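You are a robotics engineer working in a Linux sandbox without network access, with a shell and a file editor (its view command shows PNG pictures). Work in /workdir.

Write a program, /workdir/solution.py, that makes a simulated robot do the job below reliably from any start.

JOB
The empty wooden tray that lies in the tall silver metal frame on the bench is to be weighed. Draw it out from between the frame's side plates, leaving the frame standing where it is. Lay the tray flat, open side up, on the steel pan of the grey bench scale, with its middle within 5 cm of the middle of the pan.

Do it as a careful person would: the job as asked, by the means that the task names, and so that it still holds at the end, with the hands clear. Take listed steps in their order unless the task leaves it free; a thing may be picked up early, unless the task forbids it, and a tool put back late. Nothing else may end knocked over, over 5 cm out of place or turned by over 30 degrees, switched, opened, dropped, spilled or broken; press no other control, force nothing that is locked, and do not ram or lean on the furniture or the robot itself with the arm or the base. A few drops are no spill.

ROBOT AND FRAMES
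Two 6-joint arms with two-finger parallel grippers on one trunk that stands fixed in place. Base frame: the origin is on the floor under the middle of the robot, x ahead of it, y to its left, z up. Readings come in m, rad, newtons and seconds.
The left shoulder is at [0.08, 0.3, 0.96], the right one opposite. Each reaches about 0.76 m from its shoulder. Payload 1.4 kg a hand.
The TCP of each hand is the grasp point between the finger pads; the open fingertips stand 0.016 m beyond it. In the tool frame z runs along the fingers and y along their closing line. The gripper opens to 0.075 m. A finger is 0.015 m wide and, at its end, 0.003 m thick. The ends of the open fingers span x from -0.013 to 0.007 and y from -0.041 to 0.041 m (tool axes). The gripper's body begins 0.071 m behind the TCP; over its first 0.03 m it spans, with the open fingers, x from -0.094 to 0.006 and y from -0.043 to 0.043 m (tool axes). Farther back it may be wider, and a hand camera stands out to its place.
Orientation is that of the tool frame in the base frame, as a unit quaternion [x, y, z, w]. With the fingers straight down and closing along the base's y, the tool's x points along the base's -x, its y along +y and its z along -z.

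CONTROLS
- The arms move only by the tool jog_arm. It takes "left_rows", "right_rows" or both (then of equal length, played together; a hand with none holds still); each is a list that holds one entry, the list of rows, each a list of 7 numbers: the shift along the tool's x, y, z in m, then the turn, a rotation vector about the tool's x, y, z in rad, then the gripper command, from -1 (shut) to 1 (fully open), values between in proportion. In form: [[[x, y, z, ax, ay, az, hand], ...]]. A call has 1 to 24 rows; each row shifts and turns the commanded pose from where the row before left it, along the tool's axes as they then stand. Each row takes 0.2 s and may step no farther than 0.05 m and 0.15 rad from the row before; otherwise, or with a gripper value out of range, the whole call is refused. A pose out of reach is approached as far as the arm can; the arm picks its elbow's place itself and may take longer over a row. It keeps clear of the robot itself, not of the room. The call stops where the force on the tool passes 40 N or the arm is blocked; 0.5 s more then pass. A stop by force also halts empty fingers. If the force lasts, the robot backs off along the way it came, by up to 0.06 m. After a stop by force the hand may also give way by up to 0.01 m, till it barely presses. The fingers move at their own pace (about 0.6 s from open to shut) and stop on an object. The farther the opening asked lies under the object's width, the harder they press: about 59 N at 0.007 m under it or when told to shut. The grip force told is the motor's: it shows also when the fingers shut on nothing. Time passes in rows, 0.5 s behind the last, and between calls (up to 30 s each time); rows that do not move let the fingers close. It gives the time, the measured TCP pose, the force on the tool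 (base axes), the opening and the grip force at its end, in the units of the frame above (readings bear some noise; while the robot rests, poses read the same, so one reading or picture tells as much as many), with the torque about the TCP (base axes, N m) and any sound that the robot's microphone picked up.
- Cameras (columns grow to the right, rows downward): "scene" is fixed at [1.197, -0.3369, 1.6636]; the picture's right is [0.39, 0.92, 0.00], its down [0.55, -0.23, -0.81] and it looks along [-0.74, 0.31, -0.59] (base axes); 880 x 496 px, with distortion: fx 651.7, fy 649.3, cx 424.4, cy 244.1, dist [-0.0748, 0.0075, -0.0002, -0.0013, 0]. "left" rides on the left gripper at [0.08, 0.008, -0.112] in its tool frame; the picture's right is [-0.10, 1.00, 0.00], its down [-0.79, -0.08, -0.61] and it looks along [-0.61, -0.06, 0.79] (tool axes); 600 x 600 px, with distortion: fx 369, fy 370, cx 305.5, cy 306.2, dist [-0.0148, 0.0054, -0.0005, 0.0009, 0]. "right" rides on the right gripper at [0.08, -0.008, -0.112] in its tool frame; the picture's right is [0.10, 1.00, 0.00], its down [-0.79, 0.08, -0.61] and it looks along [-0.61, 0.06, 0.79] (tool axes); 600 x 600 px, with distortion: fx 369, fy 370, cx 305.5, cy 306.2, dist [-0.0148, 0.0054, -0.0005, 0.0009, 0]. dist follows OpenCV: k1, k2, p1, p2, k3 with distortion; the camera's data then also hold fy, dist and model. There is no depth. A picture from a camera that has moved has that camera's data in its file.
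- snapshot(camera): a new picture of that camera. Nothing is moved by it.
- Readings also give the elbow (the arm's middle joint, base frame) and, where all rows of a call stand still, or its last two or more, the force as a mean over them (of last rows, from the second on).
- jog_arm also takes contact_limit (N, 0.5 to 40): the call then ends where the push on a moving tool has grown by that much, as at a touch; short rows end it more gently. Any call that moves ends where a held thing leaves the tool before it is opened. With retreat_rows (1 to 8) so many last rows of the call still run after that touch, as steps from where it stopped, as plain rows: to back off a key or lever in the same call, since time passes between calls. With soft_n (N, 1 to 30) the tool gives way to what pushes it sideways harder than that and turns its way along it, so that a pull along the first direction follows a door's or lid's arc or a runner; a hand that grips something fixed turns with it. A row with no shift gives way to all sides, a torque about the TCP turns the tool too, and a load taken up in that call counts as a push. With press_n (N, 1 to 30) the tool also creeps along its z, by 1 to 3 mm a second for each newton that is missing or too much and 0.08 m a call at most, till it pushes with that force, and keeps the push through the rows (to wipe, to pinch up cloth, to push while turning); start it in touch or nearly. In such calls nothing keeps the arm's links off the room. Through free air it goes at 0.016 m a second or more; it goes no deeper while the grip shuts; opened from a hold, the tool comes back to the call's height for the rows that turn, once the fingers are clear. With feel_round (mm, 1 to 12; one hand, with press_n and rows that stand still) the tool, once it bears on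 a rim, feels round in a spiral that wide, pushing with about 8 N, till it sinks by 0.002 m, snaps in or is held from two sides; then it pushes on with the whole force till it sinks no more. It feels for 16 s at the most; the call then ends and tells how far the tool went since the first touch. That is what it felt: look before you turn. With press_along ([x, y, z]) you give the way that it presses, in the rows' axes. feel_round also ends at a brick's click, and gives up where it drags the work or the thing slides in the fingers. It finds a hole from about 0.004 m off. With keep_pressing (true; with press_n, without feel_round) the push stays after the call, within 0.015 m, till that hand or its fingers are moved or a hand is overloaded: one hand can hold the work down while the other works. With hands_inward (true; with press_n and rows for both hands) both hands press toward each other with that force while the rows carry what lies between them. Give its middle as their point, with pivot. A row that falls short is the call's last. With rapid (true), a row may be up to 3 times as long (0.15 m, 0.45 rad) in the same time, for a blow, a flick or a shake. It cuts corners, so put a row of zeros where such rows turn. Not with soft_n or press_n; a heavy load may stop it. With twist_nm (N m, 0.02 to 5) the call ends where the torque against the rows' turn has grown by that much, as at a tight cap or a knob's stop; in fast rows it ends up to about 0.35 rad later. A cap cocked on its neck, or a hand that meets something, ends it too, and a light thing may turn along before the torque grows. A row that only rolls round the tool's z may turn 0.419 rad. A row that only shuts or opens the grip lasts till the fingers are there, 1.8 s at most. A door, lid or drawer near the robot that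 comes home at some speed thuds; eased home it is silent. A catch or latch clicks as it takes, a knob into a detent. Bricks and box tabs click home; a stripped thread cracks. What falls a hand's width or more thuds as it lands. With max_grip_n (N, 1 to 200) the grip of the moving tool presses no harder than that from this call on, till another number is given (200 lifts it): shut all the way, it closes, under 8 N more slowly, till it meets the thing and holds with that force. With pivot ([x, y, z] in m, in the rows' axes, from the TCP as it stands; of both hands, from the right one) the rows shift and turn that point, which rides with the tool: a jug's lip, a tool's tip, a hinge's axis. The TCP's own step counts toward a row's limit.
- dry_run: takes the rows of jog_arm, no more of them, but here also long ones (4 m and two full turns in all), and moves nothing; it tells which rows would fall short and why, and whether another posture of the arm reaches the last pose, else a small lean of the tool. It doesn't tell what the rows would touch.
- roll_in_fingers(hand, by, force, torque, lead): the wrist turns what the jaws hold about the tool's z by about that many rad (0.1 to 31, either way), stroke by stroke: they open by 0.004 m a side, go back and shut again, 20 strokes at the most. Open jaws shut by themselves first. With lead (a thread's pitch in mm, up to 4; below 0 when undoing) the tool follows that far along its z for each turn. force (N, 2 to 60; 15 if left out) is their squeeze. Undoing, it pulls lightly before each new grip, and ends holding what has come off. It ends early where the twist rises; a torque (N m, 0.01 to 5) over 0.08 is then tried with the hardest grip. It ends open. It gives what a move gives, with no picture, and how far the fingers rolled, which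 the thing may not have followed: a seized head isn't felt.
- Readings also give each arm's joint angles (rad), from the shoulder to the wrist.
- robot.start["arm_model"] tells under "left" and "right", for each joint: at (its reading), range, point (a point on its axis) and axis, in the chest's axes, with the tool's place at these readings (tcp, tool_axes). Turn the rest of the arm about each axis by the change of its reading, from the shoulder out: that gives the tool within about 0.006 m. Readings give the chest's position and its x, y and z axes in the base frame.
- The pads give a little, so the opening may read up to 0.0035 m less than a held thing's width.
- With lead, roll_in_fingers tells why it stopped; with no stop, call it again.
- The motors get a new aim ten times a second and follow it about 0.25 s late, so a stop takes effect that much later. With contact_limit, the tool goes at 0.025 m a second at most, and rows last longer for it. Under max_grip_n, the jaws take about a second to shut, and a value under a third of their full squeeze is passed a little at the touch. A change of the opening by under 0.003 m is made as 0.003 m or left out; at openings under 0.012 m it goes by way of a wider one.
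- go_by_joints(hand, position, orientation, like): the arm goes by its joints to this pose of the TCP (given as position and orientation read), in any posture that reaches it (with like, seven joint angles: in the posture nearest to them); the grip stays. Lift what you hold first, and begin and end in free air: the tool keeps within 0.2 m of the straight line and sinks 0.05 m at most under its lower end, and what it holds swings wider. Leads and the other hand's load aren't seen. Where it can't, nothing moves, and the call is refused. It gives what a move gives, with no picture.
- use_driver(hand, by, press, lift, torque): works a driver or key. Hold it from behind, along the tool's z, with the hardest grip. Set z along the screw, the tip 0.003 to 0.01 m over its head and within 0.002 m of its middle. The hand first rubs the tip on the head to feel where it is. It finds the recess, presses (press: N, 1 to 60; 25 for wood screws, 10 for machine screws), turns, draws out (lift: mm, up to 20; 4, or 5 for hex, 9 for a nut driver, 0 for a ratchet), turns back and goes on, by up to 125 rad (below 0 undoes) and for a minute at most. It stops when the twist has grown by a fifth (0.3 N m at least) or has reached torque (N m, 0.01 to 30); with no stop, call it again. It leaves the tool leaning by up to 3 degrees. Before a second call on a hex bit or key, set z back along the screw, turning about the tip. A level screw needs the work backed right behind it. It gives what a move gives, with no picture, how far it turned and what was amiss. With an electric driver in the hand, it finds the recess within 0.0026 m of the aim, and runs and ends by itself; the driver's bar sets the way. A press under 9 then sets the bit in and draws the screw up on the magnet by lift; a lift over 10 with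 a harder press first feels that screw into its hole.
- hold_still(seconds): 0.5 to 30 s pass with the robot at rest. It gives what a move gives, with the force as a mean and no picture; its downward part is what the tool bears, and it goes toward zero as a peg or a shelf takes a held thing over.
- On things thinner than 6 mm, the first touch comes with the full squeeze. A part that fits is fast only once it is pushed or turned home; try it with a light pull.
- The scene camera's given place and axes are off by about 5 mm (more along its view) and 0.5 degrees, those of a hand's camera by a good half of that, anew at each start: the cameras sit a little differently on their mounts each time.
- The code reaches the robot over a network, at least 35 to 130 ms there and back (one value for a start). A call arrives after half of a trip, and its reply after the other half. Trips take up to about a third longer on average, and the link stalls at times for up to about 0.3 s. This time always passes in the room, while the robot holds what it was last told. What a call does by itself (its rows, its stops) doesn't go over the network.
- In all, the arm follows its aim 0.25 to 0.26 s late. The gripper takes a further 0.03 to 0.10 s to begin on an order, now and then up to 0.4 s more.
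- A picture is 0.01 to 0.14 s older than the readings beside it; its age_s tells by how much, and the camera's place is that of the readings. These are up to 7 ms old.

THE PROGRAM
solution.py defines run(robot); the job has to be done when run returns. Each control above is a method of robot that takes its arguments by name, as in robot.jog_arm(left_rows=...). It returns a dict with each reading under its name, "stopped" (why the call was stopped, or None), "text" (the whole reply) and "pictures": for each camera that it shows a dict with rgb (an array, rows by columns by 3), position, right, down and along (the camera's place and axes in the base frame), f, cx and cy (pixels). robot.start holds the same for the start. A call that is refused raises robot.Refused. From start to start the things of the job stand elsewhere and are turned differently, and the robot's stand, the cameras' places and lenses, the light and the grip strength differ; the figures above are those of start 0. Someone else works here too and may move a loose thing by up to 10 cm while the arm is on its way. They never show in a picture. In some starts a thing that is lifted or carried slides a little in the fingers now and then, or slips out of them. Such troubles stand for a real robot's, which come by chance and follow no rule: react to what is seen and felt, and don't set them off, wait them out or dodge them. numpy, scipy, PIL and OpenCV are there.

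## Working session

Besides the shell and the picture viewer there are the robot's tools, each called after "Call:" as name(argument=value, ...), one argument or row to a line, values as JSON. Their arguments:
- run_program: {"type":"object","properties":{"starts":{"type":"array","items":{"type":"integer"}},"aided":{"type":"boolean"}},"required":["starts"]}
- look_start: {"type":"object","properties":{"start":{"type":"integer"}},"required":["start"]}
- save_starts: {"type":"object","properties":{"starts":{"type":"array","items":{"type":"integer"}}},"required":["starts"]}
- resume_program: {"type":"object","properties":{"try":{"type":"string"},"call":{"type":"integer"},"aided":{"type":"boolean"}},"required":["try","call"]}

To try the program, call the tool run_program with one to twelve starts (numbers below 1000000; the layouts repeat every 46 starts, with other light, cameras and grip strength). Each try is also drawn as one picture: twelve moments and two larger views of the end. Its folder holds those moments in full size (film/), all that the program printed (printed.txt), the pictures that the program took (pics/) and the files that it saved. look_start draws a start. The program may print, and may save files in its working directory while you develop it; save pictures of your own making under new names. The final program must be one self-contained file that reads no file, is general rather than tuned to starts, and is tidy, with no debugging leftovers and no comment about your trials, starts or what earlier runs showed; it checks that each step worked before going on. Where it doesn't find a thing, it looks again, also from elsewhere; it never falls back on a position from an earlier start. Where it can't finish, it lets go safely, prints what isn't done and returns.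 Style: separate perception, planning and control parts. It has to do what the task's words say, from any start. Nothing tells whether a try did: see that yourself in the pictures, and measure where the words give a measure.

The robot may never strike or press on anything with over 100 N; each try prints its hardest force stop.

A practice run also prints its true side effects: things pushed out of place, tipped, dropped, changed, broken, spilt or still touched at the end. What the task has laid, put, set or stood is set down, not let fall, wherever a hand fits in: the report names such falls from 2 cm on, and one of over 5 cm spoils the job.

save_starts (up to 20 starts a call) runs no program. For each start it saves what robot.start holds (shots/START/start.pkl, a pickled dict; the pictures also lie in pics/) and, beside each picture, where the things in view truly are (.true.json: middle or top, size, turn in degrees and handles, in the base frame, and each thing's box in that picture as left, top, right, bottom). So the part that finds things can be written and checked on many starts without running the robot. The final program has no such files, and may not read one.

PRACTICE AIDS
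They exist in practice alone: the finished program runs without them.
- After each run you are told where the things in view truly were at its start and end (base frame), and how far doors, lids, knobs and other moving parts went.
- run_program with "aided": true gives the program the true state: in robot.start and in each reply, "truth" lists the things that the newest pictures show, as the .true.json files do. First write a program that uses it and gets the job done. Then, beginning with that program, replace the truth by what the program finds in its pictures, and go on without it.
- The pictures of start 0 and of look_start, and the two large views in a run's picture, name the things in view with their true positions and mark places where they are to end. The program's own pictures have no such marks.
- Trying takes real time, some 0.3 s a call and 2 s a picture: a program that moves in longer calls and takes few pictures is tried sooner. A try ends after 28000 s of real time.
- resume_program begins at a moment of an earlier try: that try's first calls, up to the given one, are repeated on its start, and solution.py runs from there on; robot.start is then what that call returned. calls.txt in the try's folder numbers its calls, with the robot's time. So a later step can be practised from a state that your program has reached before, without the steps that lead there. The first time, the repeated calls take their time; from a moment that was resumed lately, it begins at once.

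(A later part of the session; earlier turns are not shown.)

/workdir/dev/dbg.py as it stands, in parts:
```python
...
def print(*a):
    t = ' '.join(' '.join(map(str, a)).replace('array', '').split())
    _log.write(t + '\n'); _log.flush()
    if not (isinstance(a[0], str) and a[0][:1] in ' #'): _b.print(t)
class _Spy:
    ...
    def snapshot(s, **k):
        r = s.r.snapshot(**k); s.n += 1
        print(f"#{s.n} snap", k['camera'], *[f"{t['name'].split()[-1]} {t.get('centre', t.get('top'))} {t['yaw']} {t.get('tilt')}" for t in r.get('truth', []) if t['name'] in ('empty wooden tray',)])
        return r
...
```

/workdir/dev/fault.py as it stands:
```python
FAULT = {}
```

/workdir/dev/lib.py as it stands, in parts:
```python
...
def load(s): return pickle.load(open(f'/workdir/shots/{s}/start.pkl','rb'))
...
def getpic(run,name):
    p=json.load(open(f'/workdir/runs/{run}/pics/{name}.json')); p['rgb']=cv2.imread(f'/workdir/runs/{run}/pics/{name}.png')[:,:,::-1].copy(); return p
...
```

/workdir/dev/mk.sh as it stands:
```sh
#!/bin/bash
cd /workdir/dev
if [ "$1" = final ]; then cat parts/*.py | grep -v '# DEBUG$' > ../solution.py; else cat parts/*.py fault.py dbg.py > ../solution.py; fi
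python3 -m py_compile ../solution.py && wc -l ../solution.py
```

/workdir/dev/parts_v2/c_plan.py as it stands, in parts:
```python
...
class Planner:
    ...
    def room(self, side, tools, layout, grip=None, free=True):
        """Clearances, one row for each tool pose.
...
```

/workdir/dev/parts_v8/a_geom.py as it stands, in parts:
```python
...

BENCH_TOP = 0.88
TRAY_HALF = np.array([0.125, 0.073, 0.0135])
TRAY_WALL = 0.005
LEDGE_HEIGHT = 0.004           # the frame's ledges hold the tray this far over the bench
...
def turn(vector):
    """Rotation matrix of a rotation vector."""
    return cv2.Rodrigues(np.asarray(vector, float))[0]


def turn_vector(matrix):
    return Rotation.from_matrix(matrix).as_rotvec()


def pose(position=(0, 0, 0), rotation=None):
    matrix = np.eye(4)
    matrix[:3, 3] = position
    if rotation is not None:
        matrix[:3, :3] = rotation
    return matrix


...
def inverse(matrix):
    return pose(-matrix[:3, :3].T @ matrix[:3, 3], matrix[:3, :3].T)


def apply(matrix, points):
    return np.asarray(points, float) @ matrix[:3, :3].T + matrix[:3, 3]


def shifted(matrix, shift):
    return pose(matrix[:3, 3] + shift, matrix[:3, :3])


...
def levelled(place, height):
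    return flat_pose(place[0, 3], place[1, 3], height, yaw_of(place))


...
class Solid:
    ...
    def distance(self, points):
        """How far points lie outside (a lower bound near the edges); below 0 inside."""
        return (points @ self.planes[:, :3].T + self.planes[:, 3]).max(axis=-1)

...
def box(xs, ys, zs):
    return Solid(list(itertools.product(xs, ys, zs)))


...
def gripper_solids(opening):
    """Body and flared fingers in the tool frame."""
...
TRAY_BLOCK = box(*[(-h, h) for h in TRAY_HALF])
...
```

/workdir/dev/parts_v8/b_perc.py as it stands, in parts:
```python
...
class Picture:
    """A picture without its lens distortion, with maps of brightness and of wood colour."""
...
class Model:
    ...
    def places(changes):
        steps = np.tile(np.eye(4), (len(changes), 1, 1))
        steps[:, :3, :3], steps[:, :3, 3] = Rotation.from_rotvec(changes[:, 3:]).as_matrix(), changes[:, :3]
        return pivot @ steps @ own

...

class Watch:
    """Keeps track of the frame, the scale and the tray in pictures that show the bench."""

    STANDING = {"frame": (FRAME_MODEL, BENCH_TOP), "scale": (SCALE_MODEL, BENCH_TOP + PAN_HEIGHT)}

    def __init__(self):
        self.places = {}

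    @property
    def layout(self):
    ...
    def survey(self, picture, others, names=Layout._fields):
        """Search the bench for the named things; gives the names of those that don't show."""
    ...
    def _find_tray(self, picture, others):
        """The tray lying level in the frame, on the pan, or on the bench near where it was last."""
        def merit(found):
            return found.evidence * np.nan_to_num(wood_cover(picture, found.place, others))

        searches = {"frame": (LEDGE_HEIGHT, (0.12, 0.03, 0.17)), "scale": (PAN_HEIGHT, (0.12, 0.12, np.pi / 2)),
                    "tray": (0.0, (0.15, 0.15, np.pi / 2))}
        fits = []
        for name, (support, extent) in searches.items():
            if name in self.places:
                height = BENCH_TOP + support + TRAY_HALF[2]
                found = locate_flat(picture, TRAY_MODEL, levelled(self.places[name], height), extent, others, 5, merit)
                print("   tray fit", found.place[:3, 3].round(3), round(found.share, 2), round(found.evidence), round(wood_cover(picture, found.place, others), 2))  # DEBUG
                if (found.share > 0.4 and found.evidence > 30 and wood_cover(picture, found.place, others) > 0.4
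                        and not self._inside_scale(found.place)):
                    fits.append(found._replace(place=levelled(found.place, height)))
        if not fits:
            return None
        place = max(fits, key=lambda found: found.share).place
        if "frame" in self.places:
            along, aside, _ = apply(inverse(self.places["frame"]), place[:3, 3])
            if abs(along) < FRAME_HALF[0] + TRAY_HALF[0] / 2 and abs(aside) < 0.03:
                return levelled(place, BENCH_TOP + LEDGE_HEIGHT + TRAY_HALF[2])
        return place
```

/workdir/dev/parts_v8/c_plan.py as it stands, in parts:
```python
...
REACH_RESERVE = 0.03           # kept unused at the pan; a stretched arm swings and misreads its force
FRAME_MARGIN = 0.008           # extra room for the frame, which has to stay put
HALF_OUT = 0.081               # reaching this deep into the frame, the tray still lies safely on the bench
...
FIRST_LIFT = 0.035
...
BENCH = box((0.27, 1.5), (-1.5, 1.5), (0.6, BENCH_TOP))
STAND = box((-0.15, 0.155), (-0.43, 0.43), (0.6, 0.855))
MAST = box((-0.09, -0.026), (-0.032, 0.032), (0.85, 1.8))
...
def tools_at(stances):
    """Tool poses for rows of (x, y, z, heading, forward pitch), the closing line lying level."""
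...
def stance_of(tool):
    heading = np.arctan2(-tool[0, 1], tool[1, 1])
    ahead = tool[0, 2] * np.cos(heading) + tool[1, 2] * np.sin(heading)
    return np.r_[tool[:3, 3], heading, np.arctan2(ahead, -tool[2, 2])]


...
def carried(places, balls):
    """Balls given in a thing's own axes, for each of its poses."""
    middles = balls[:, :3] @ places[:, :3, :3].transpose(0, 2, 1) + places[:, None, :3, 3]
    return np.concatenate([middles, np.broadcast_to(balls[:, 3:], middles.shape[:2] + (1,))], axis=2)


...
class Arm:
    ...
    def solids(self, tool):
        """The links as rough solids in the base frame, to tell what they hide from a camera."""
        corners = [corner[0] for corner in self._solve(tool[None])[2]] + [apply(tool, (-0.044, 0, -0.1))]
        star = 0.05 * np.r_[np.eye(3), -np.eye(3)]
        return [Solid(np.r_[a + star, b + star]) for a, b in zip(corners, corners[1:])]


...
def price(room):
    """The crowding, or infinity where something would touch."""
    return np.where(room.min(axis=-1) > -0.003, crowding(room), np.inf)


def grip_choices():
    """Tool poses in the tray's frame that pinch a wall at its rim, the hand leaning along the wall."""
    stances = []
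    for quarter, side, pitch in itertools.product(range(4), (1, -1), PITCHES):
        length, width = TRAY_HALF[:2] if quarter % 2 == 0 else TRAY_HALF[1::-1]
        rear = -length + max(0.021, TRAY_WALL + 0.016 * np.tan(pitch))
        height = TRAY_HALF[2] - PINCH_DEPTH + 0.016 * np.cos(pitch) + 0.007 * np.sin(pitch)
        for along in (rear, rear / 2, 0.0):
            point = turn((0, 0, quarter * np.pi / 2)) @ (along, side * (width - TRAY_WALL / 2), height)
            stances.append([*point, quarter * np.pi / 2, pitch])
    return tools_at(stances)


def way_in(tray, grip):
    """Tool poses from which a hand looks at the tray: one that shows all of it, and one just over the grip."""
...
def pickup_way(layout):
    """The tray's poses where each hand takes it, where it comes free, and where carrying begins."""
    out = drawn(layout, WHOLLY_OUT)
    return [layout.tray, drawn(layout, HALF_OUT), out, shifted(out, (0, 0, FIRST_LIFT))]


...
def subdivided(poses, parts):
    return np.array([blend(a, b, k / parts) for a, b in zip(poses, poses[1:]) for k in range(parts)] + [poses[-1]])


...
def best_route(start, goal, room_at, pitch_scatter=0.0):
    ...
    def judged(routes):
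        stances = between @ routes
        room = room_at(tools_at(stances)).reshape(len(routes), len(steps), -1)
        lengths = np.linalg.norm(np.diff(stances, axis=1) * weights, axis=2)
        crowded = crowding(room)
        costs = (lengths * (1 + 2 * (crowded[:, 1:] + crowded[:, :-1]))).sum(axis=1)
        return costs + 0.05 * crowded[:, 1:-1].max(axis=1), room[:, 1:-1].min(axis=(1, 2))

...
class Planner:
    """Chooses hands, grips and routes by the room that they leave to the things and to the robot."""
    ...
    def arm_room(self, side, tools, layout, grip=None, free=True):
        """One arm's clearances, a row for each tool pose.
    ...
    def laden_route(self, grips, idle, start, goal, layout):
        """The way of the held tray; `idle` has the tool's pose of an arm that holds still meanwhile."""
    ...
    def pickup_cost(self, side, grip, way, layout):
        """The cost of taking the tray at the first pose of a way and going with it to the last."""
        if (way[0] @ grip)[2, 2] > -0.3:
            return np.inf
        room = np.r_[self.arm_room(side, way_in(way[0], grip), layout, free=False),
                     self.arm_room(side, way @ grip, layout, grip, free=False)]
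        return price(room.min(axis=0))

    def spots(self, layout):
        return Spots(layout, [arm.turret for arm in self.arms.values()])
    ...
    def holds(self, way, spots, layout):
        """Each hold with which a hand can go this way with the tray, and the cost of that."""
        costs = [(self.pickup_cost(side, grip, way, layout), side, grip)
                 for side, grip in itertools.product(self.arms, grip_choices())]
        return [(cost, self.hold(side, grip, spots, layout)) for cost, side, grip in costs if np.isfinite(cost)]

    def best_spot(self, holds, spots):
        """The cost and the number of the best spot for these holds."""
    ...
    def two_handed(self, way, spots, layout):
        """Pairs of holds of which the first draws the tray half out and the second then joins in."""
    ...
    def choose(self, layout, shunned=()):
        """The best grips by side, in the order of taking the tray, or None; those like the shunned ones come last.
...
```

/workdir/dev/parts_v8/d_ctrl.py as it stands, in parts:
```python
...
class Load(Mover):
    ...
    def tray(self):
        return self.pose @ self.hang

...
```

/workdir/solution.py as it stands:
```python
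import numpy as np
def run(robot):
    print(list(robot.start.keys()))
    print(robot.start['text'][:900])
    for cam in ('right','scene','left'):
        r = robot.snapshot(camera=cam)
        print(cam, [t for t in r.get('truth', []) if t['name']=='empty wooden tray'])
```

```bash
cd /workdir/dev; python - <<'E'
import re
def sub(f,a,b):
    s=open(f).read(); assert s.count(a)==1,(f,a,s.count(a)); open(f,'w').write(s.replace(a,b))
sub('parts/a_geom.py','''BENCH_TOP = 0.88
''','''BENCH_TOP = 0.88
STAND_TOP, STAND_FRONT = 0.855, 0.155      # of the plate that bears the robot's arms
''')
sub('parts/c_plan.py','STAND = box((-0.15, 0.155), (-0.43, 0.43), (0.6, 0.855))','STAND = box((-0.15, STAND_FRONT), (-0.43, 0.43), (0.6, STAND_TOP))')
sub('parts/b_perc.py','''class Watch:
''','''def settled(tray):
    """A tray that reaches to the robot's stand can't lie level: it slants from there up to the bench's edge."""
    near_end = apply(tray, TRAY_BLOCK.corners)[:, 0].min()
    if near_end > STAND_FRONT + 0.015:
        return tray
    span = 1.5 * (tray[0, 3] - near_end)
    edge = pose((near_end + span, 0, BENCH_TOP))
    return edge @ pose(rotation=turn((0, (STAND_TOP - BENCH_TOP) / span, 0))) @ inverse(edge) @ tray


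class Watch:
''')
sub('parts/b_perc.py','''                return levelled(place, BENCH_TOP + LEDGE_HEIGHT + TRAY_HALF[2])
        return place
''','''                return levelled(place, BENCH_TOP + LEDGE_HEIGHT + TRAY_HALF[2])
        return settled(place)
''')
sub('parts/b_perc.py','"""The tray lying level in the frame, on the pan, or on the bench near where it was last."""','"""The tray lying in the frame, on the pan, or on the bench near where it was last."""')
sub('parts/c_plan.py','''FRAME_MARGIN = 0.008 ''','''EXCUSED = 0.015                # so much of a clearance may be lacking where the tray happens to lie
FRAME_MARGIN = 0.008 ''')
sub('parts/c_plan.py','''def grip_choices():
''','''def excused(room):
    """The clearances along a way, not counting what is lacking where it begins."""
    return room - np.clip(room[..., :1, :], -EXCUSED, 0)


def grip_choices():
''')
sub('parts/c_plan.py','room[:, 1:-1].min(axis=(1, 2))','excused(room)[:, 1:-1].min(axis=(1, 2))')
sub('parts/c_plan.py','''        room = np.r_[self.arm_room(side, way_in(way[0], grip), layout, free=False),
                     self.arm_room(side, way @ grip, layout, grip, free=False)]
''','''        room = np.r_[self.arm_room(side, np.r_[way_in(way[0], grip), way @ grip], layout, free=False),
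                     excused(self.arm_room(side, way @ grip, layout, grip, free=False))]
''')
sub('parts/c_plan.py','out, shifted(out, (0, 0, FIRST_LIFT))]','out, levelled(out, out[2, 3] + FIRST_LIFT)]')
E
cat > t27.py <<'E'
import sys,glob,time
import lib as L, numpy as np
np.set_printoptions(precision=3,suppress=True,linewidth=170)
g={}; exec('\n'.join(l for f in sorted(glob.glob('parts/*.py')) for l in open(f).read().split('\n')),g); globals().update({k:v for k,v in g.items() if k[0]!='_'})
P=Planner(L.load(30))
W=Watch()
W.survey(Picture(L.getpic('059_start950','000_scene')),[])
W.places['tray']=pose((0.245,-0.232,0.925))
own=[(P.arms[s].solids(P.arms[s].rest),np.eye(4),0.0) for s in P.arms]+[(gripper_solids(0.033),P.arms[s].rest,0.008) for s in P.arms]
print(W.survey(Picture(L.getpic('059_start950','046_scene')),own))
lay=W.layout; print(lay.tray[:3,3],np.degrees(turn_vector(lay.tray[:3,:3])))
G=P.choose(lay); print(G and {k:stance_of(v) for k,v in G.items()})
E
python t27.py
```

```text
   tray fit [ 0.462 -0.225  0.897] 0.48 77 0.84
   tray fit [ 0.477 -0.005  0.998] 0.06 7 0.0
   tray fit [ 0.313 -0.23   0.898] 0.35 55 0.43
   tray fit [ 0.629 -0.017  0.998] 0.11 18 0.0
   tray fit [ 0.229 -0.231  0.893] 0.71 106 0.73
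[]
[ 0.227 -0.231  0.885] [-0.097 -7.528  1.481]
   option 4.28 2.54 0.011 [('left', array([-0.12,  0.02,  0.01, -1.57,  0.86]))] [-0.008  0.     0.013] 0.02
   option 4.31 2.59 0.006 [('left', array([-0.12,  0.05,  0.01, -1.57,  0.91]))] [-0.008  0.     0.013] 0.02
   option 4.46 2.25 -0.0 [('left', array([-0.12,  0.  ,  0.01, -1.57,  0.96]))] [-0.008  0.     0.013] -0.16
{'left': array([-0.122,  0.   ,  0.009, -1.571,  0.96 ])}
```

```bash
cd /workdir/dev; cat >> fault.py <<'E'
RESUMED_TRAY = (0.245, -0.232, 0.925)
_init = Job.__init__
def _init2(self, robot):
    _init(self, robot)
    if robot.start['time'] > 1:
        self.watch.places['tray'] = pose(RESUMED_TRAY)
        robot.start['pictures'].update(robot.snapshot(camera='scene')['pictures'])
        _s = self.watch.survey
        def first(picture, others, names=('frame', 'scale')):
            self.watch.survey = _s
            return _s(picture, others, names)
        self.watch.survey = first
Job.__init__ = _init2
E
./mk.sh; (seq 0 45 | xargs -P 2 -n 12 python t24.py) 2>&1 | sort -n > o8.txt; diff o7.txt o8.txt && echo same plans
```

```text
1765 ../solution.py
same plans
```

Call:
resume_program(
  try="059_start950",
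  call=33,
  aided=true,
)

```text
start 950: the program ran to its end; ended at 247 s after 66 calls; force stops 0; side effects: none; picture: runs/062_start950/film.png
truly, at the start (base frame, m): empty wooden tray middle [0.467, -0.23, 0.897], turned -90.0 degrees; bench scale pan top [0.527, 0.1, 0.985], turned -90.0 degrees; bench scale tare button middle [0.333, 0.04, 0.944], slid to -0.0 (shut 0.0, open 0.002); bench scale middle [0.507, 0.1, 1.06], turned -90.0 degrees; brass cartridge middle [0.529, -0.51, 0.893], turned 3.0 degrees; metal frame middle [0.467, -0.23, 1.045], turned -90.0 degrees; brass cartridge middle [0.551, -0.51, 0.893], turned 3.0 degrees; right bench drawer middle [0.449, -0.4, 0.752], slid to 0.0 (shut 0.0, open 0.36); brass cartridge middle [0.572, -0.51, 0.893], turned 3.0 degrees; left bench drawer middle [0.449, 0.5, 0.752], slid to 0.0 (shut 0.0, open 0.36); brass cartridge middle [0.594, -0.51, 0.893], turned 3.0 degrees; brass cartridge middle [0.615, -0.51, 0.893], turned 3.0 degrees; brass cartridge middle [0.551, -0.71, 0.893], turned 3.0 degrees; brass cartridge middle [0.529, -0.71, 0.893], turned 3.0 degrees; part-filled wooden tray middle [0.637, -0.51, 0.893], turned -90.0 degrees; brass cartridge middle [0.594, -0.71, 0.893], turned 3.0 degrees
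truly, at the end (base frame, m): empty wooden tray middle [0.534, 0.08, 0.998], turned -90.0 degrees; bench scale pan top [0.527, 0.1, 0.985], turned -90.0 degrees; brass cartridge middle [0.529, -0.51, 0.893], turned 3.0 degrees; brass cartridge middle [0.551, -0.51, 0.893], turned 3.0 degrees; brass cartridge middle [0.572, -0.51, 0.893], turned 3.0 degrees; left bench drawer middle [0.449, 0.5, 0.752], slid to 0.0 (shut 0.0, open 0.36); metal frame middle [0.467, -0.23, 1.045], turned -90.0 degrees; brass cartridge middle [0.551, -0.71, 0.893], turned 3.0 degrees; brass cartridge middle [0.529, -0.71, 0.893], turned 3.0 degrees; brass cartridge middle [0.594, -0.51, 0.893], turned 3.0 degrees; right bench drawer middle [0.449, -0.4, 0.752], slid to 0.0 (shut 0.0, open 0.36); brass cartridge middle [0.615, -0.51, 0.893], turned 3.0 degrees; brass cartridge middle [0.572, -0.71, 0.893], turned 3.0 degrees; brass cartridge middle [0.594, -0.71, 0.893], turned 3.0 degrees; part-filled wooden tray middle [0.637, -0.51, 0.893], turned -90.0 degrees; brass cartridge middle [0.659, -0.51, 0.893], turned 3.0 degrees
truly, parts that move: bench scale tare button slides from 0 (shut) to 2 (open) mm: -0 at the start, -0 to -0 on the way, -0 at the end; right bench drawer slides from 0 (shut) to 360 (open) mm: 0 at the start, 0 to 0 on the way, 0 at the end; left bench drawer slides from 0 (shut) to 360 (open) mm: 0 at the start, 0 to 0 on the way, 0 at the end
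Done: the tray lies on the pan.
```

```bash
cd /workdir/runs/062_start950; cut -c1-250 dbg.txt | grep -v "moved by\|tray fit"
```

```text
#1 snap scene tray [0.241, -0.233, 0.886] -91.0 8
#2 t=98.9 r5 [ 0.155 -0.166 0.981 0.017 0.853] C[-1 2 1 1 0 0] F [ 1 -1 -2] o 0.034 0
route 0.031
#3 t=101.8 r6 [ 0.262 -0.264 1.066 -0.172 0.795] C[4 1 3 0 0 0] F [-1 2 -2] o 0.034 0
#4 t=102.8 r2 [ 0.268 -0.292 1.069 -0.269 0.76 ] C[ 1 -1 3 0 0 0] F [-1 2 -5] o 0.034 0
#5 t=103.8 r2 [ 0.289 -0.338 1.063 -0.479 0.804] C[ 2 -3 -1 0 0 0] F [1 2 4] o 0.034 0
#6 t=105.8 r7 [ 0.246 -0.524 1.068 -0.875 0.434] C[ 1 -1 2 0 0 0] F [-2 4 -4] o 0.034 0
#7 snap scene tray [0.24, -0.233, 0.886] -91.0 8
tray from pan [-0.296 -0.329 -0.1 ]
option 4.27 2.55 0.001 [('left', ([-0.12, 0.02, 0.01, -1.57, 0.86]))] [-0.008 0. 0.013] 0.02
option 4.31 2.15 0.001 [('left', ([-0.12, 0.05, 0.01, -1.57, 0.91]))] [-0.008 0. 0.013] 0.02
option 4.45 2.25 -0.0 [('left', ([-0.12, 0. , 0.01, -1.57, 0.96]))] [-0.008 0. 0.013] -0.16
plan [('left', ([-0.122, 0.048, 0.01 , -1.571, 0.908]))]
route 0.04
#8 t=136.9 l2 [0.243 0.491 1.083 0.794 0.519] C[ 0 -2 -1 0 0 0] F [2 2 3] o 0.0336 0
#9 t=138.7 l6 [0.225 0.338 1.086 0.273 0.723] C[-2 0 -4 0 0 0] F [-1 2 3] o 0.0336 0
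#10 t=140.9 l8 [ 0.186 0.123 1.043 -0.542 0.634] C[ 2 -3 2 0 0 -1] F [2 2 0] o 0.0336 0
#11 t=143.3 l9 [ 0.094 -0.114 0.96 -1.539 0.918] C[-3 -3 2 0 0 -1] F [ 1 6 -1] o 0.0336 0
#12 snap scene tray [0.24, -0.233, 0.886] -90.0 8
#13 snap left tray [0.24, -0.233, 0.886] -90.0 8
sight 0.96 186 [ 0.224 -0.249 0.896] [-3.8 2.9 -1.4] [ -3.9 -18. 10.6]
#14 t=153.8 l5 [ 0.096 -0.185 0.924 -1.582 0.974] C[ 1 -3 0 -1 0 0] F [-1 7 0] o 0.0336 0
#15 t=154.7 l1 [ 0.101 -0.187 0.926 -1.561 0.988] C[ 0 -1 -3 0 0 0] F [-1 5 0] o 0.0336 0
#16 snap left tray [0.24, -0.233, 0.886] -90.0 8
sight 0.85 116 [ 0.227 -0.231 0.888] [ 0.1 0. -0.2] [-0.5 -0.2 2.6]
#17 t=156.9 l4 [ 0.106 -0.196 0.901 -1.559 0.985] C[ 0 -2 -14 0 0 0] F [-1 0 1] o 0.0336 0 ["left hand out of reach, approached as far as the arm can: row 4 (row 4: the arm would meet the robot's body; short by 0.01 m and 0.0 rad)"]
#18 t=157.7 l2 [ 0.106 -0.196 0.9 -1.559 0.984] C[ 0 -3 -24 1 0 0] F [-1 1 2] o 0.0336 0 ["left hand out of reach, approached as far as the arm can: row 1 (row 1: the arm would meet the robot's body; short by 0.005 m and 0.0 rad)"]
#19 snap left tray [0.24, -0.233, 0.886] -90.0 8
sight 0.87 111 [ 0.225 -0.232 0.886] [ 0.2 0. -0.7] [-2.5 -1.3 1. ]
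#20 t=159.3 l1 [ 0.106 -0.196 0.9 -1.559 0.984] C[ -1 -4 -33 1 0 -1] F [-1 1 1] o 0.0336 0 ["left hand out of reach, approached as far as the arm can: row 1 (row 1: the arm would meet the robot's body; short by 0.009 m and 0.017 rad)"]
#21 t=160.1 l1 [ 0.106 -0.196 0.9 -1.559 0.984] C[ -3 -4 -41 2 0 -2] F [0 1 2] o 0.0336 0 ["left hand out of reach, approached as far as the arm can: row 1 (row 1: the arm would meet the robot's body; short by 0.009 m and 0.017 rad)"]
#22 snap left tray [0.24, -0.233, 0.886] -90.0 8
sight 0.87 113 [ 0.227 -0.232 0.885] [ 0.1 -0. -0.2] [-0.3 -0.4 -0. ]
#23 t=161.8 l1 [ 0.106 -0.196 0.9 -1.559 0.984] C[ -5 -4 -50 3 -1 -4] F [-1 1 1] o 0.0336 0 ["left hand out of reach, approached as far as the arm can: row 1 (row 1: the arm would meet the robot's body; short by 0.009 m and 0.017 rad)"]
#24 t=162.6 l1 [ 0.106 -0.196 0.9 -1.559 0.984] C[ -7 -4 -59 3 -1 -5] F [0 1 1] o 0.0336 0 ["left hand out of reach, approached as far as the arm can: row 1 (row 1: the arm would meet the robot's body; short by 0.009 m and 0.017 rad)"]
#25 snap left tray [0.24, -0.233, 0.886] -90.0 8
sight 0.87 112 [ 0.227 -0.231 0.885] [ 0. 0. -0.] [-0.1 0. 0.1]
#26 t=165.0 l4 [ 0.106 -0.197 0.9 -1.559 0.985] C[ -7 -4 -59 3 -1 -5] F [-2 1 1] o 0.0055 58
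#27 t=166.8 l6 [ 0.105 -0.186 0.926 -1.567 0.917] C[ -5 -17 -34 0 -1 -5] F [-2 0 -5] o 0.0055 58
#28 t=168.1 l3 [ 0.105 -0.194 0.947 -1.568 0.953] C[ -4 -19 -30 -1 -2 -5] F [ 0 -4 -4] o 0.0055 58
landing [0.509 0.103 0.998] 0.02 0.002
#29 t=171.7 l2 [ 0.127 -0.191 0.956 -1.523 0.979] C[ -4 -19 -34 -1 -2 -5] F [ 0 -8 -1] o 0.0055 58
load [ 0.249 -0.22 0.924] [-0.3 0.6 4.2] aim [ 0.248 -0.218 0.92 ]
#30 t=173.9 l8 [ 0.087 -0.062 1.03 -1.81 1.003] C[ 7 -18 -35 0 -3 -5] F [ 1 -4 0] o 0.0055 58
load [ 0.193 -0.124 0.999] [ -0.8 0.4 -12.4] aim [ 0.195 -0.128 1.001]
#31 snap scene tray [0.202, -0.129, 0.998] -104.0 2
sight 0.84 202 [ 0.192 -0.125 0.995] [ 0.4 1.6 -1.3] [-0.9 -1.2 -3.8]
#32 t=180.0 l12 [ 0.163 -0.038 1.135 -0.944 0.96 ] C[ 8 -27 -35 1 -2 -4] F [ 1 1 -2] o 0.0055 58
load [0.287 0.005 1.103] [-1.5 0.4 37.2] aim [0.29 0.007 1.101]
#33 snap scene tray [0.292, 0.002, 1.1] -55.0 6
sight 0.9 208 [0.285 0.007 1.093] [ 4.3 5.5 -1.7] [ -1.9 1.2 -10.5]
slid [0. 0. 0.013] [ 6.8 1.9 -0.1]
#34 t=182.3 l3 [ 0.164 -0.039 1.158 -0.935 0.942] C[ 6 -27 -35 2 -2 -5] F [ 0 5 -8] o 0.0055 58
landing [0.509 0.103 0.998] 0.02 0.04
#35 t=186.3 l4 [ 0.209 0.004 1.141 -1.078 0.922] C[ 12 -32 -31 0 -3 -5] F [ 0 -3 2] o 0.0055 58
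load [0.334 0.033 1.097] [ 7.3 4.5 28. ] aim [0.337 0.03 1.087]
#36 t=187.8 l4 [ 0.261 0.045 1.128 -1.234 0.97 ] C[ 16 -36 -30 1 -4 -6] F [-4 -1 -6] o 0.0055 58
load [0.387 0.053 1.086] [ 5.5 3.6 19. ] aim [0.388 0.053 1.071]
#37 snap scene tray [0.391, 0.046, 1.09] -72.0 7
sight 0.91 211 [0.386 0.056 1.079] [-0.8 2.2 0.2] [-1.6 2.2 -6.6]
#38 t=191.9 l4 [ 0.316 0.087 1.11 -1.388 0.964] C[ 19 -41 -26 1 -5 -6] F [-4 1 -6] o 0.0055 58
load [0.441 0.077 1.067] [ 6.7 3.2 10.3] aim [0.439 0.076 1.055]
#39 snap scene tray [0.444, 0.069, 1.074] -80.0 8
sight 0.91 208 [0.439 0.08 1.062] [-0.9 3. 0.4] [-2.2 2.6 -4.9]
#40 t=196.8 l8 [ 0.371 0.127 1.098 -1.555 0.963] C[ 23 -45 -26 0 -4 -6] F [-4 -2 -6] o 0.0055 58
load [0.491 0.097 1.057] [7.5 1.4 0.8] aim [0.49 0.099 1.038]
#41 snap scene tray [0.493, 0.086, 1.068] -90.0 6
sight 0.81 206 [0.489 0.098 1.054] [-2.7 2.5 -0.2] [-1.7 0.9 -3.3]
#42 t=201.0 l4 [ 0.391 0.133 1.074 -1.555 0.983] C[ 23 -46 -28 1 -4 -6] F [-1 -1 1] o 0.0055 58
#43 snap scene tray [0.513, 0.09, 1.044] -90.0 6
#44 t=202.1 l2 [ 0.392 0.132 1.066 -1.556 0.983] C[ 22 -46 -27 1 -4 -6] F [0 0 0] o 0.0055 58
#45 t=203.1 l2 [ 0.393 0.132 1.057 -1.557 0.981] C[ 22 -45 -25 1 -4 -6] F [3 0 0] o 0.0055 58
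#46 t=204.3 l3 [ 0.394 0.132 1.05 -1.556 0.981] C[ 22 -46 -24 1 -4 -6] F [ 4 -1 1] o 0.0055 58
#47 t=205.5 l3 [ 0.395 0.131 1.041 -1.557 0.984] C[ 21 -44 -23 1 -3 -6] F [7 2 1] o 0.0055 58
#48 t=206.7 l3 [ 0.398 0.131 1.038 -1.559 0.987] C[ 18 -44 -26 1 -3 -6] F [ 1 1 -2] o 0.0055 58
#49 t=207.9 l3 [ 0.399 0.129 1.033 -1.56 0.992] C[ 18 -42 -28 1 -2 -6] F [1 1 0] o 0.0055 58
#50 t=208.9 l2 [ 0.401 0.128 1.029 -1.561 0.996] C[ 16 -41 -31 2 -2 -6] F [7 1 3] o 0.0055 58
#51 t=209.9 l2 [ 0.403 0.128 1.023 -1.561 1.001] C[ 15 -41 -33 2 -1 -5] F [5 0 2] o 0.0055 58
#52 t=210.9 l2 [ 0.404 0.128 1.019 -1.565 1.015] C[ 14 -40 -36 3 -1 -5] F [6 1 4] o 0.0055 57
#53 t=212.1 l3 [ 0.403 0.126 1.016 -1.568 1.029] C[ 14 -37 -40 4 0 -5] F [4 1 3] o 0.0055 58
#54 t=213.3 l3 [ 0.403 0.125 1.016 -1.565 1.031] C[ 14 -37 -46 4 0 -5] F [4 1 6] o 0.0055 58
#55 t=214.5 l3 [ 0.403 0.125 1.015 -1.562 1.044] C[ 14 -36 -53 5 1 -5] F [ 4 3 10] o 0.0055 58
borne [ 0. 8.1 16.8 24.5 32.7 36.5 41.5 45.5 51. 55.1 57.6 58.3 58.8]
#56 t=216.2 l5 [ 0.409 0.122 1.016 -1.57 1.047] C[ 20 -43 -31 2 -3 -6] F [-5 0 -3] o 0.0055 58
#57 snap scene tray [0.534, 0.08, 0.999] -90.0 0
#58 t=217.9 l4 [ 0.412 0.122 1.018 -1.569 1.05 ] C[ 18 -43 -32 2 -2 -6] F [-1 1 -1] o 0.0334 0
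#59 t=219.5 l5 [ 0.412 0.124 1.066 -1.578 1.058] C[ 16 -42 -34 3 -1 -5] F [-3 -1 -2] o 0.0334 0
#60 t=220.3 l1 [ 0.411 0.125 1.064 -1.576 1.052] C[ 17 -41 -36 3 -1 -5] F [ 1 -1 0] o 0.0334 0
route 0.048
#61 t=222.1 l6 [ 0.371 0.223 1.065 -0.974 0.904] C[ 25 -37 -30 3 -1 -4] F [5 0 4] o 0.0334 0
#62 t=223.9 l6 [ 0.33 0.322 1.069 -0.35 0.755] C[ 31 -33 -27 3 0 -4] F [ 3 -1 2] o 0.0334 0
#63 t=225.7 l6 [0.285 0.423 1.068 0.26 0.577] C[ 41 -31 -21 3 -1 -4] F [-2 -2 -5] o 0.0334 0
#64 t=227.6 l6 [0.244 0.522 1.069 0.876 0.44 ] C[ 51 -29 -14 3 -1 -4] F [ 1 -1 0] o 0.0334 0
#65 snap scene tray [0.534, 0.08, 0.998] -90.0 0
tray from pan [ 0.006 -0.019 0.013]
#66 snap scene tray [0.534, 0.08, 0.998] -90.0 0
Done: the tray lies on the pan.
```

View /workdir/runs/062_start950/film.png

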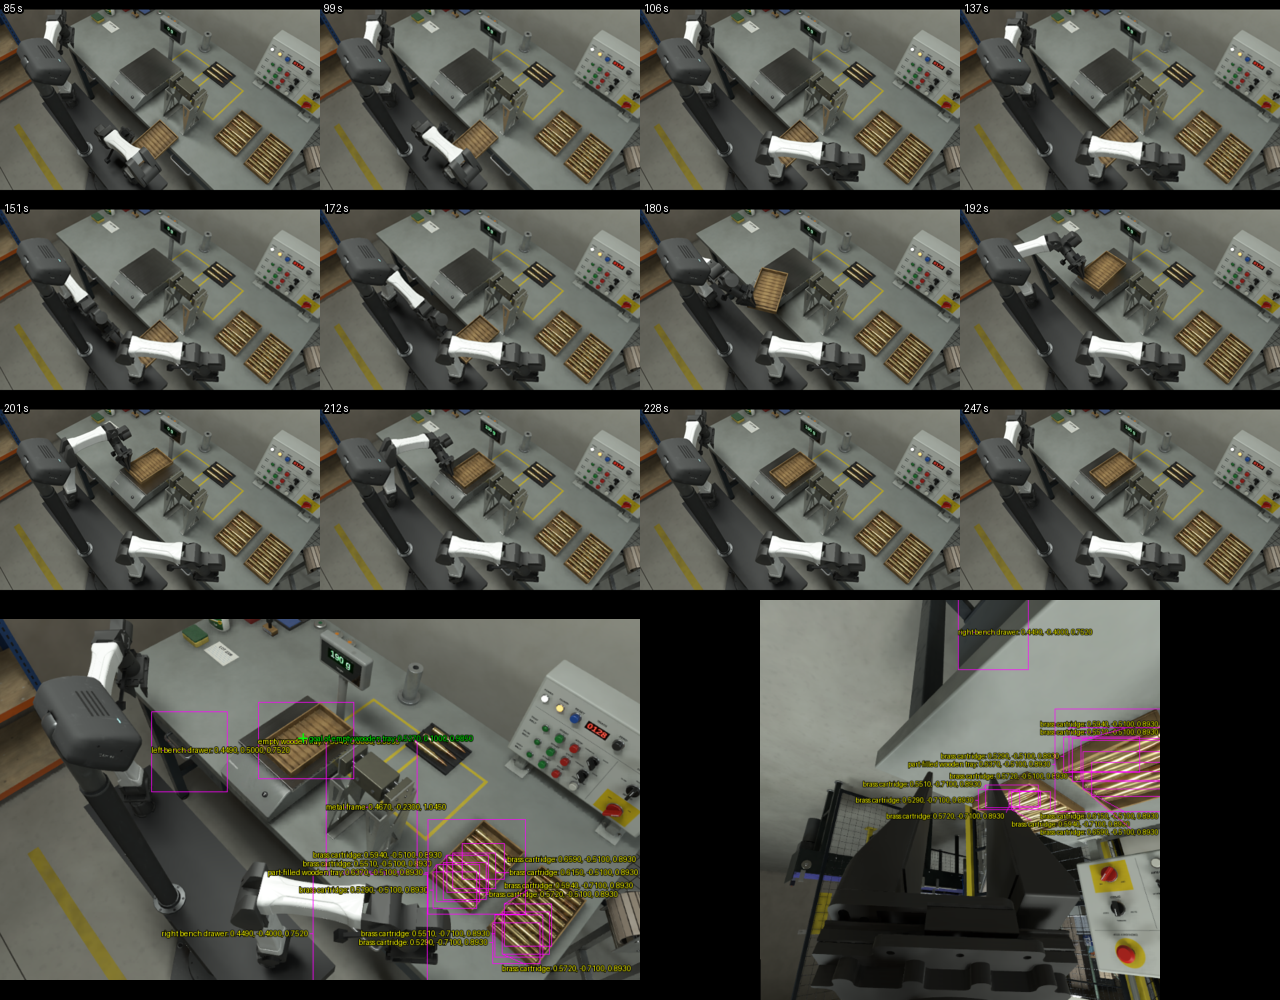

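```bash
cd /workdir/runs; grep -l "robot's body" */dbg.txt */printed.txt 2>/dev/null | wc -l; grep "robot's body" */dbg.txt */printed.txt 2>/dev/null | cut -c1-330 | awk -F: '!seen[$1]++' | head -20
cd /workdir/dev; cat > t28.py <<'E'
import sys,glob,re
import numpy as np
np.set_printoptions(precision=3,suppress=True,linewidth=170)
g={}; exec('\n'.join(l for f in sorted(glob.glob('parts/*.py')) for l in open(f).read().split('\n')),g); globals().update({k:v for k,v in g.items() if k[0]!='_'})
rows=[]
for f in glob.glob('../runs/*/dbg.txt'):
    for l in open(f):
        for m in re.finditer(r' ([lr])\d+ \[([-\d. ]+)\]',l):
            st=np.array(m.group(2).split(),float)
            if len(st)!=5: continue
            b=carried(tools_at(st),HAND_BALLS)[0]; d=STAND.distance(b[:,:3])-b[:,3]
            rows.append((d.min(),d.argmin(),d[:2].min(),f.split('/')[2],st,"robot's body" in l))
rows.sort(key=lambda r:r[0]); seen=set()
for r in rows:
    if r[3] not in seen and len(seen)<25: seen.add(r[3]); print(round(r[0],3),r[1],round(r[2],3),*r[3:])
print()
rows.sort(key=lambda r:r[2]); seen=set()
for r in rows:
    if r[3] not in seen and len(seen)<10: seen.add(r[3]); print(round(r[0],3),r[1],round(r[2],3),*r[3:])
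E
python t28.py
```

```text
3
039_start93/dbg.txt:#58 t=134.1 r6 [ 0.256 -0.307 1.002 0.001 0.849] C[ -7 0 -11 1 -3 -1] F [1 1 2] o 0.034 0 ["right hand out of reach, approached as far as the arm can: row 6 (row 6: the arm would meet the robot's body; short by 0.012 m and 0.052 rad)"]
062_start950/dbg.txt:#17 t=156.9 l4 [ 0.106 -0.196 0.901 -1.559 0.985] C[ 0 -2 -14 0 0 0] F [-1 0 1] o 0.0336 0 ["left hand out of reach, approached as far as the arm can: row 4 (row 4: the arm would meet the robot's body; short by 0.01 m and 0.0 rad)"]
007_start9/printed.txt:0.13 [ 69. 348. 156.  -4.  49. 126. 213. 177.] left hand would fall short: row 1 (row 1: the arm would meet the robot's body; short by 0.013 m and 0.0 rad; no clear posture reaches the last pose from here; it does with the tool turned by [-0.175, 0.0, -0.209] rad about the base axes)
0.008 16 0.021 027_start30 [ 0.162 -0.074  0.888  0.646  0.992] False
0.02 16 0.078 027_start2 [ 0.235 -0.093  0.907  0.026  1.042] False
0.021 16 0.033 062_start950 [ 0.106 -0.197  0.9   -1.559  0.985] False
0.026 16 0.195 027_start8 [ 0.352 -0.25   0.901  0.016  0.959] False
0.027 0 0.027 026_start49 [ 0.162 -0.019  0.895  1.579  0.901] False
0.027 16 0.038 024_start0 [0.189 0.03  0.905 1.603 0.978] False
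0.027 0 0.027 041_start103 [ 0.175 -0.207  0.896  0.039  0.773] False
0.029 16 0.112 019_start11 [ 0.269 -0.207  0.894  0.021  0.889] False
0.031 16 0.185 029_start56 [ 0.342 -0.154  0.91   0.039  0.988] False
0.031 0 0.031 029_start63 [ 0.196 -0.002  0.899  1.535  0.833] False
0.031 16 0.166 030_start58 [ 0.324 -0.207  0.897  0.072  0.9  ] False
0.031 16 0.17 029_start57 [ 0.327 -0.05   0.901 -0.02   0.925] False
0.031 16 0.038 019_start0 [0.181 0.025 0.906 1.602 0.956] False
0.031 16 0.184 019_start8 [ 0.341 -0.249  0.902  0.027  0.929] False
0.031 16 0.163 055_start47 [ 0.32  -0.316  0.908 -0.013  0.969] False
0.032 16 0.047 013_start26 [ 0.204 -0.15   0.904  0.009  0.941] False
0.032 16 0.154 025_start18 [ 0.311 -0.101  0.906  0.012  0.952] False
0.032 16 0.201 026_start76 [ 0.358 -0.159  0.905  0.002  0.952] False
0.033 16 0.106 019_start19 [ 0.263  0.054  0.905 -0.015  0.935] False
0.034 1 0.034 029_start72 [ 0.206 -0.03   0.903 -1.577  0.683] False
0.035 16 0.05 029_start60 [ 0.206 -0.044  0.915  0.     0.994] False
0.035 0 0.035 027_start13 [ 0.185 -0.024  0.903  1.483  0.867] False
0.035 16 0.039 042_start92 [0.22  0.021 0.903 1.576 0.912] False
0.035 16 0.126 013_start5 [ 0.284 -0.203  0.899 -0.092  0.885] False
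0.035 0 0.035 013_start11 [ 0.178 -0.05   0.903  0.018  0.883] False

0.009 16 0.021 027_start30 [ 0.16  -0.072  0.888  0.662  0.984] False
0.027 0 0.027 026_start49 [ 0.162 -0.019  0.895  1.579  0.901] False
0.027 0 0.027 041_start103 [ 0.175 -0.207  0.896  0.039  0.773] False
0.031 0 0.031 029_start63 [ 0.196 -0.002  0.899  1.535  0.833] False
0.021 16 0.033 062_start950 [ 0.106 -0.196  0.9   -1.559  0.984] True
0.034 1 0.034 029_start72 [ 0.206 -0.03   0.903 -1.577  0.683] False
0.035 0 0.035 027_start13 [ 0.185 -0.024  0.903  1.483  0.867] False
0.035 0 0.035 013_start11 [ 0.178 -0.05   0.903  0.018  0.883] False
0.032 16 0.035 029_start57 [ 0.187 -0.051  0.903 -0.015  0.929] False
0.036 0 0.036 026_start59 [ 0.184 -0.022  0.904  1.463  0.861] False
```

```bash
cd /workdir/dev; cat >> t27.py <<'E'
way,spots=pickup_way(lay),P.spots(lay)
for cost,h in P.holds(subdivided(way,3),spots,lay):
    sc,b=P.best_spot([h],spots)
    r=P.laden_route({h.side:h.grip},{s:a.rest for s,a in P.arms.items() if s!=h.side},way[-1],spots.hovers[b],lay) if np.isfinite(sc) else None
    print(h.side,stance_of(h.grip),(way[0]@h.grip)[:3,3],round(cost,2),round(sc,2),apply(inverse(lay.scale),spots.places[b][:3,3]),r and (round(r.cost,2),round(r.least,3)))
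print([(round(c,2),[(h.side,stance_of(h.grip)) for h in hs]) for c,hs in P.two_handed(way,spots,lay)][:5])
E
python t27.py | tail -32
```

```text
   tray fit [ 0.462 -0.225  0.897] 0.48 77 0.84
   tray fit [ 0.477 -0.005  0.998] 0.06 7 0.0
   tray fit [ 0.313 -0.23   0.898] 0.35 55 0.43
   tray fit [ 0.629 -0.017  0.998] 0.11 18 0.0
   tray fit [ 0.229 -0.231  0.893] 0.71 106 0.73
[]
[ 0.227 -0.231  0.885] [-0.097 -7.528  1.481]
   option 4.28 2.54 0.011 [('left', array([-0.12,  0.02,  0.01, -1.57,  0.86]))] [-0.008  0.     0.013] 0.02
   option 4.31 2.59 0.006 [('left', array([-0.12,  0.05,  0.01, -1.57,  0.91]))] [-0.008  0.     0.013] 0.02
   option 4.46 2.25 -0.0 [('left', array([-0.12,  0.  ,  0.01, -1.57,  0.96]))] [-0.008  0.     0.013] -0.16
{'left': array([-0.122,  0.   ,  0.009, -1.571,  0.96 ])}Traceback (most recent call last):
  File "/workdir/dev/t27.py", line 17, in <module>
    print(h.side,stance_of(h.grip),(way[0]@h.grip)[:3,3],round(cost,2),round(sc,2),apply(inverse(lay.scale),spots.places[b][:3,3]),r and (round(r.cost,2),round(r.least,3)))
                                                         ~~~~~^^^^^^^^
TypeError: type numpy.ndarray doesn't define __round__ method
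```

```bash
cd /workdir/dev; sed -i 's/round(cost,2),round(sc,2)/round(float(cost),2),round(float(sc),2)/; s/(round(c,2),/(round(float(c),2),/' t27.py; python t27.py | tail -32
```

```text
   tray fit [ 0.462 -0.225  0.897] 0.48 77 0.84
   tray fit [ 0.477 -0.005  0.998] 0.06 7 0.0
   tray fit [ 0.313 -0.23   0.898] 0.35 55 0.43
   tray fit [ 0.629 -0.017  0.998] 0.11 18 0.0
   tray fit [ 0.229 -0.231  0.893] 0.71 106 0.73
[]
[ 0.227 -0.231  0.885] [-0.097 -7.528  1.481]
   option 4.28 2.54 0.011 [('left', array([-0.12,  0.02,  0.01, -1.57,  0.86]))] [-0.008  0.     0.013] 0.02
   option 4.31 2.59 0.006 [('left', array([-0.12,  0.05,  0.01, -1.57,  0.91]))] [-0.008  0.     0.013] 0.02
   option 4.46 2.25 -0.0 [('left', array([-0.12,  0.  ,  0.01, -1.57,  0.96]))] [-0.008  0.     0.013] -0.16
{'left': array([-0.122,  0.   ,  0.009, -1.571,  0.96 ])}
left [-0.122  0.052  0.012 -1.571  0.436] [ 0.103 -0.182  0.881] 2.95 0.72 [-0.008  0.     0.013] (2.56, 0.001)
left [-0.122  0.052  0.011 -1.571  0.663] [ 0.103 -0.182  0.88 ] 2.95 0.7 [-0.008  0.     0.013] (2.39, 0.003)
left [-0.122  0.05   0.01  -1.571  0.855] [ 0.103 -0.184  0.879] 2.95 0.71 [-0.008  0.     0.013] (2.57, 0.008)
left [-0.122  0.025  0.01  -1.571  0.855] [ 0.104 -0.209  0.879] 2.95 0.71 [-0.008  0.     0.013] (2.54, 0.011)
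left [-0.122  0.048  0.01  -1.571  0.908] [ 0.104 -0.186  0.879] 2.95 0.71 [-0.008  0.     0.013] (2.59, 0.006)
left [-0.122  0.024  0.01  -1.571  0.908] [ 0.104 -0.21   0.879] 2.95 0.71 [-0.008  0.     0.013] (2.39, 0.001)
left [-0.122  0.045  0.009 -1.571  0.96 ] [ 0.104 -0.189  0.878] 2.95 0.71 [-0.008  0.     0.013] (2.48, 0.012)
left [-0.122  0.023  0.009 -1.571  0.96 ] [ 0.104 -0.211  0.878] 2.95 0.71 [-0.008  0.     0.013] (2.19, 0.003)
left [-0.122  0.     0.009 -1.571  0.96 ] [ 0.105 -0.234  0.878] 2.95 0.9 [-0.008  0.     0.013] (2.25, -0.0)
right [-0.052  0.07   0.012 -0.     0.436] [ 0.173 -0.162  0.89 ] 5.59 4.21 [-0.084 -0.065  0.013] (2.74, 0.001)
right [ 0.     0.07   0.012 -0.     0.436] [ 0.224 -0.16   0.897] 7.38 inf [-0.008  0.     0.013] None
right [ 0.     0.07   0.011 -0.     0.663] [ 0.224 -0.16   0.896] 6.18 3.24 [-0.061 -0.045  0.013] (2.96, 0.002)
right [ 0.     0.07   0.01  -0.     0.855] [ 0.224 -0.16   0.895] 4.7 1.33 [-0.008  0.     0.013] (2.64, -0.001)
right [ 0.     0.07   0.01  -0.     0.908] [ 0.224 -0.16   0.895] 4.66 1.33 [-0.008  0.     0.013] (2.82, 0.0)
right [ 0.     0.07   0.009 -0.     0.96 ] [ 0.224 -0.16   0.894] 5.36 1.48 [-0.019 -0.01   0.013] (2.79, 0.001)
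[]
```

```bash
cd /workdir/dev; python - <<'E'
def sub(f,a,b):
    s=open(f).read(); assert s.count(a)==1,(f,a,s.count(a)); open(f,'w').write(s.replace(a,b))
sub('parts/c_plan.py','''        if (way[0] @ grip)[2, 2] > -0.3:
            return np.inf
''','''        grasp = way[0] @ grip
        if grasp[2, 2] > -0.3:
            return np.inf
''')
sub('parts/c_plan.py','''        return price(room.min(axis=0))

    def spots''','''        return price(room.min(axis=0)) + 4 * (STAND.distance(grasp[:3, 3]) < STAND_GUARD)

    def spots''')
sub('parts/c_plan.py','''FRAME_MARGIN = 0.008 ''','''STAND_GUARD = 0.04             # the robot stops a tool about this far from its stand, so a pinch there is shallow
FRAME_MARGIN = 0.008 ''')
E
./mk.sh
```

```text
1767 ../solution.py
```

Call:
resume_program(
  try="059_start950",
  call=33,
  aided=true,
)

```text
start 950: the program ran to its end; ended at 281 s after 60 calls; force stops 0; side effects: none; picture: runs/063_start950/film.png
truly, at the start (base frame, m): empty wooden tray middle [0.467, -0.23, 0.897], turned -90.0 degrees; bench scale pan top [0.527, 0.1, 0.985], turned -90.0 degrees; bench scale tare button middle [0.333, 0.04, 0.944], slid to -0.0 (shut 0.0, open 0.002); bench scale middle [0.507, 0.1, 1.06], turned -90.0 degrees; brass cartridge middle [0.529, -0.51, 0.893], turned 3.0 degrees; metal frame middle [0.467, -0.23, 1.045], turned -90.0 degrees; brass cartridge middle [0.551, -0.51, 0.893], turned 3.0 degrees; right bench drawer middle [0.449, -0.4, 0.752], slid to 0.0 (shut 0.0, open 0.36); brass cartridge middle [0.572, -0.51, 0.893], turned 3.0 degrees; left bench drawer middle [0.449, 0.5, 0.752], slid to 0.0 (shut 0.0, open 0.36); brass cartridge middle [0.594, -0.51, 0.893], turned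 3.0 degrees; brass cartridge middle [0.615, -0.51, 0.893], turned 3.0 degrees; brass cartridge middle [0.551, -0.71, 0.893], turned 3.0 degrees; brass cartridge middle [0.529, -0.71, 0.893], turned 3.0 degrees; part-filled wooden tray middle [0.637, -0.51, 0.893], turned -90.0 degrees; brass cartridge middle [0.594, -0.71, 0.893], turned 3.0 degrees
truly, at the end (base frame, m): empty wooden tray middle [0.533, 0.108, 0.998], turned -50.0 degrees; bench scale pan top [0.527, 0.1, 0.985], turned -90.0 degrees; brass cartridge middle [0.529, -0.51, 0.893], turned 3.0 degrees; brass cartridge middle [0.551, -0.51, 0.893], turned 3.0 degrees; brass cartridge middle [0.572, -0.51, 0.893], turned 3.0 degrees; left bench drawer middle [0.449, 0.5, 0.752], slid to 0.0 (shut 0.0, open 0.36); metal frame middle [0.467, -0.23, 1.045], turned -90.0 degrees; brass cartridge middle [0.551, -0.71, 0.893], turned 3.0 degrees; brass cartridge middle [0.529, -0.71, 0.893], turned 3.0 degrees; brass cartridge middle [0.594, -0.51, 0.893], turned 3.0 degrees; right bench drawer middle [0.449, -0.4, 0.752], slid to 0.0 (shut 0.0, open 0.36); brass cartridge middle [0.615, -0.51, 0.893], turned 3.0 degrees; brass cartridge middle [0.572, -0.71, 0.893], turned 3.0 degrees; brass cartridge middle [0.594, -0.71, 0.893], turned 3.0 degrees; part-filled wooden tray middle [0.637, -0.51, 0.893], turned -90.0 degrees; brass cartridge middle [0.659, -0.51, 0.893], turned 3.0 degrees
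truly, parts that move: bench scale tare button slides from 0 (shut) to 2 (open) mm: -0 at the start, -0 to -0 on the way, -0 at the end; right bench drawer slides from 0 (shut) to 360 (open) mm: 0 at the start, 0 to 0 on the way, 0 at the end; left bench drawer slides from 0 (shut) to 360 (open) mm: 0 at the start, 0 to 0 on the way, 0 at the end
Setback: the tray is no longer in front of the fingers.
Done: the tray lies on the pan.
```

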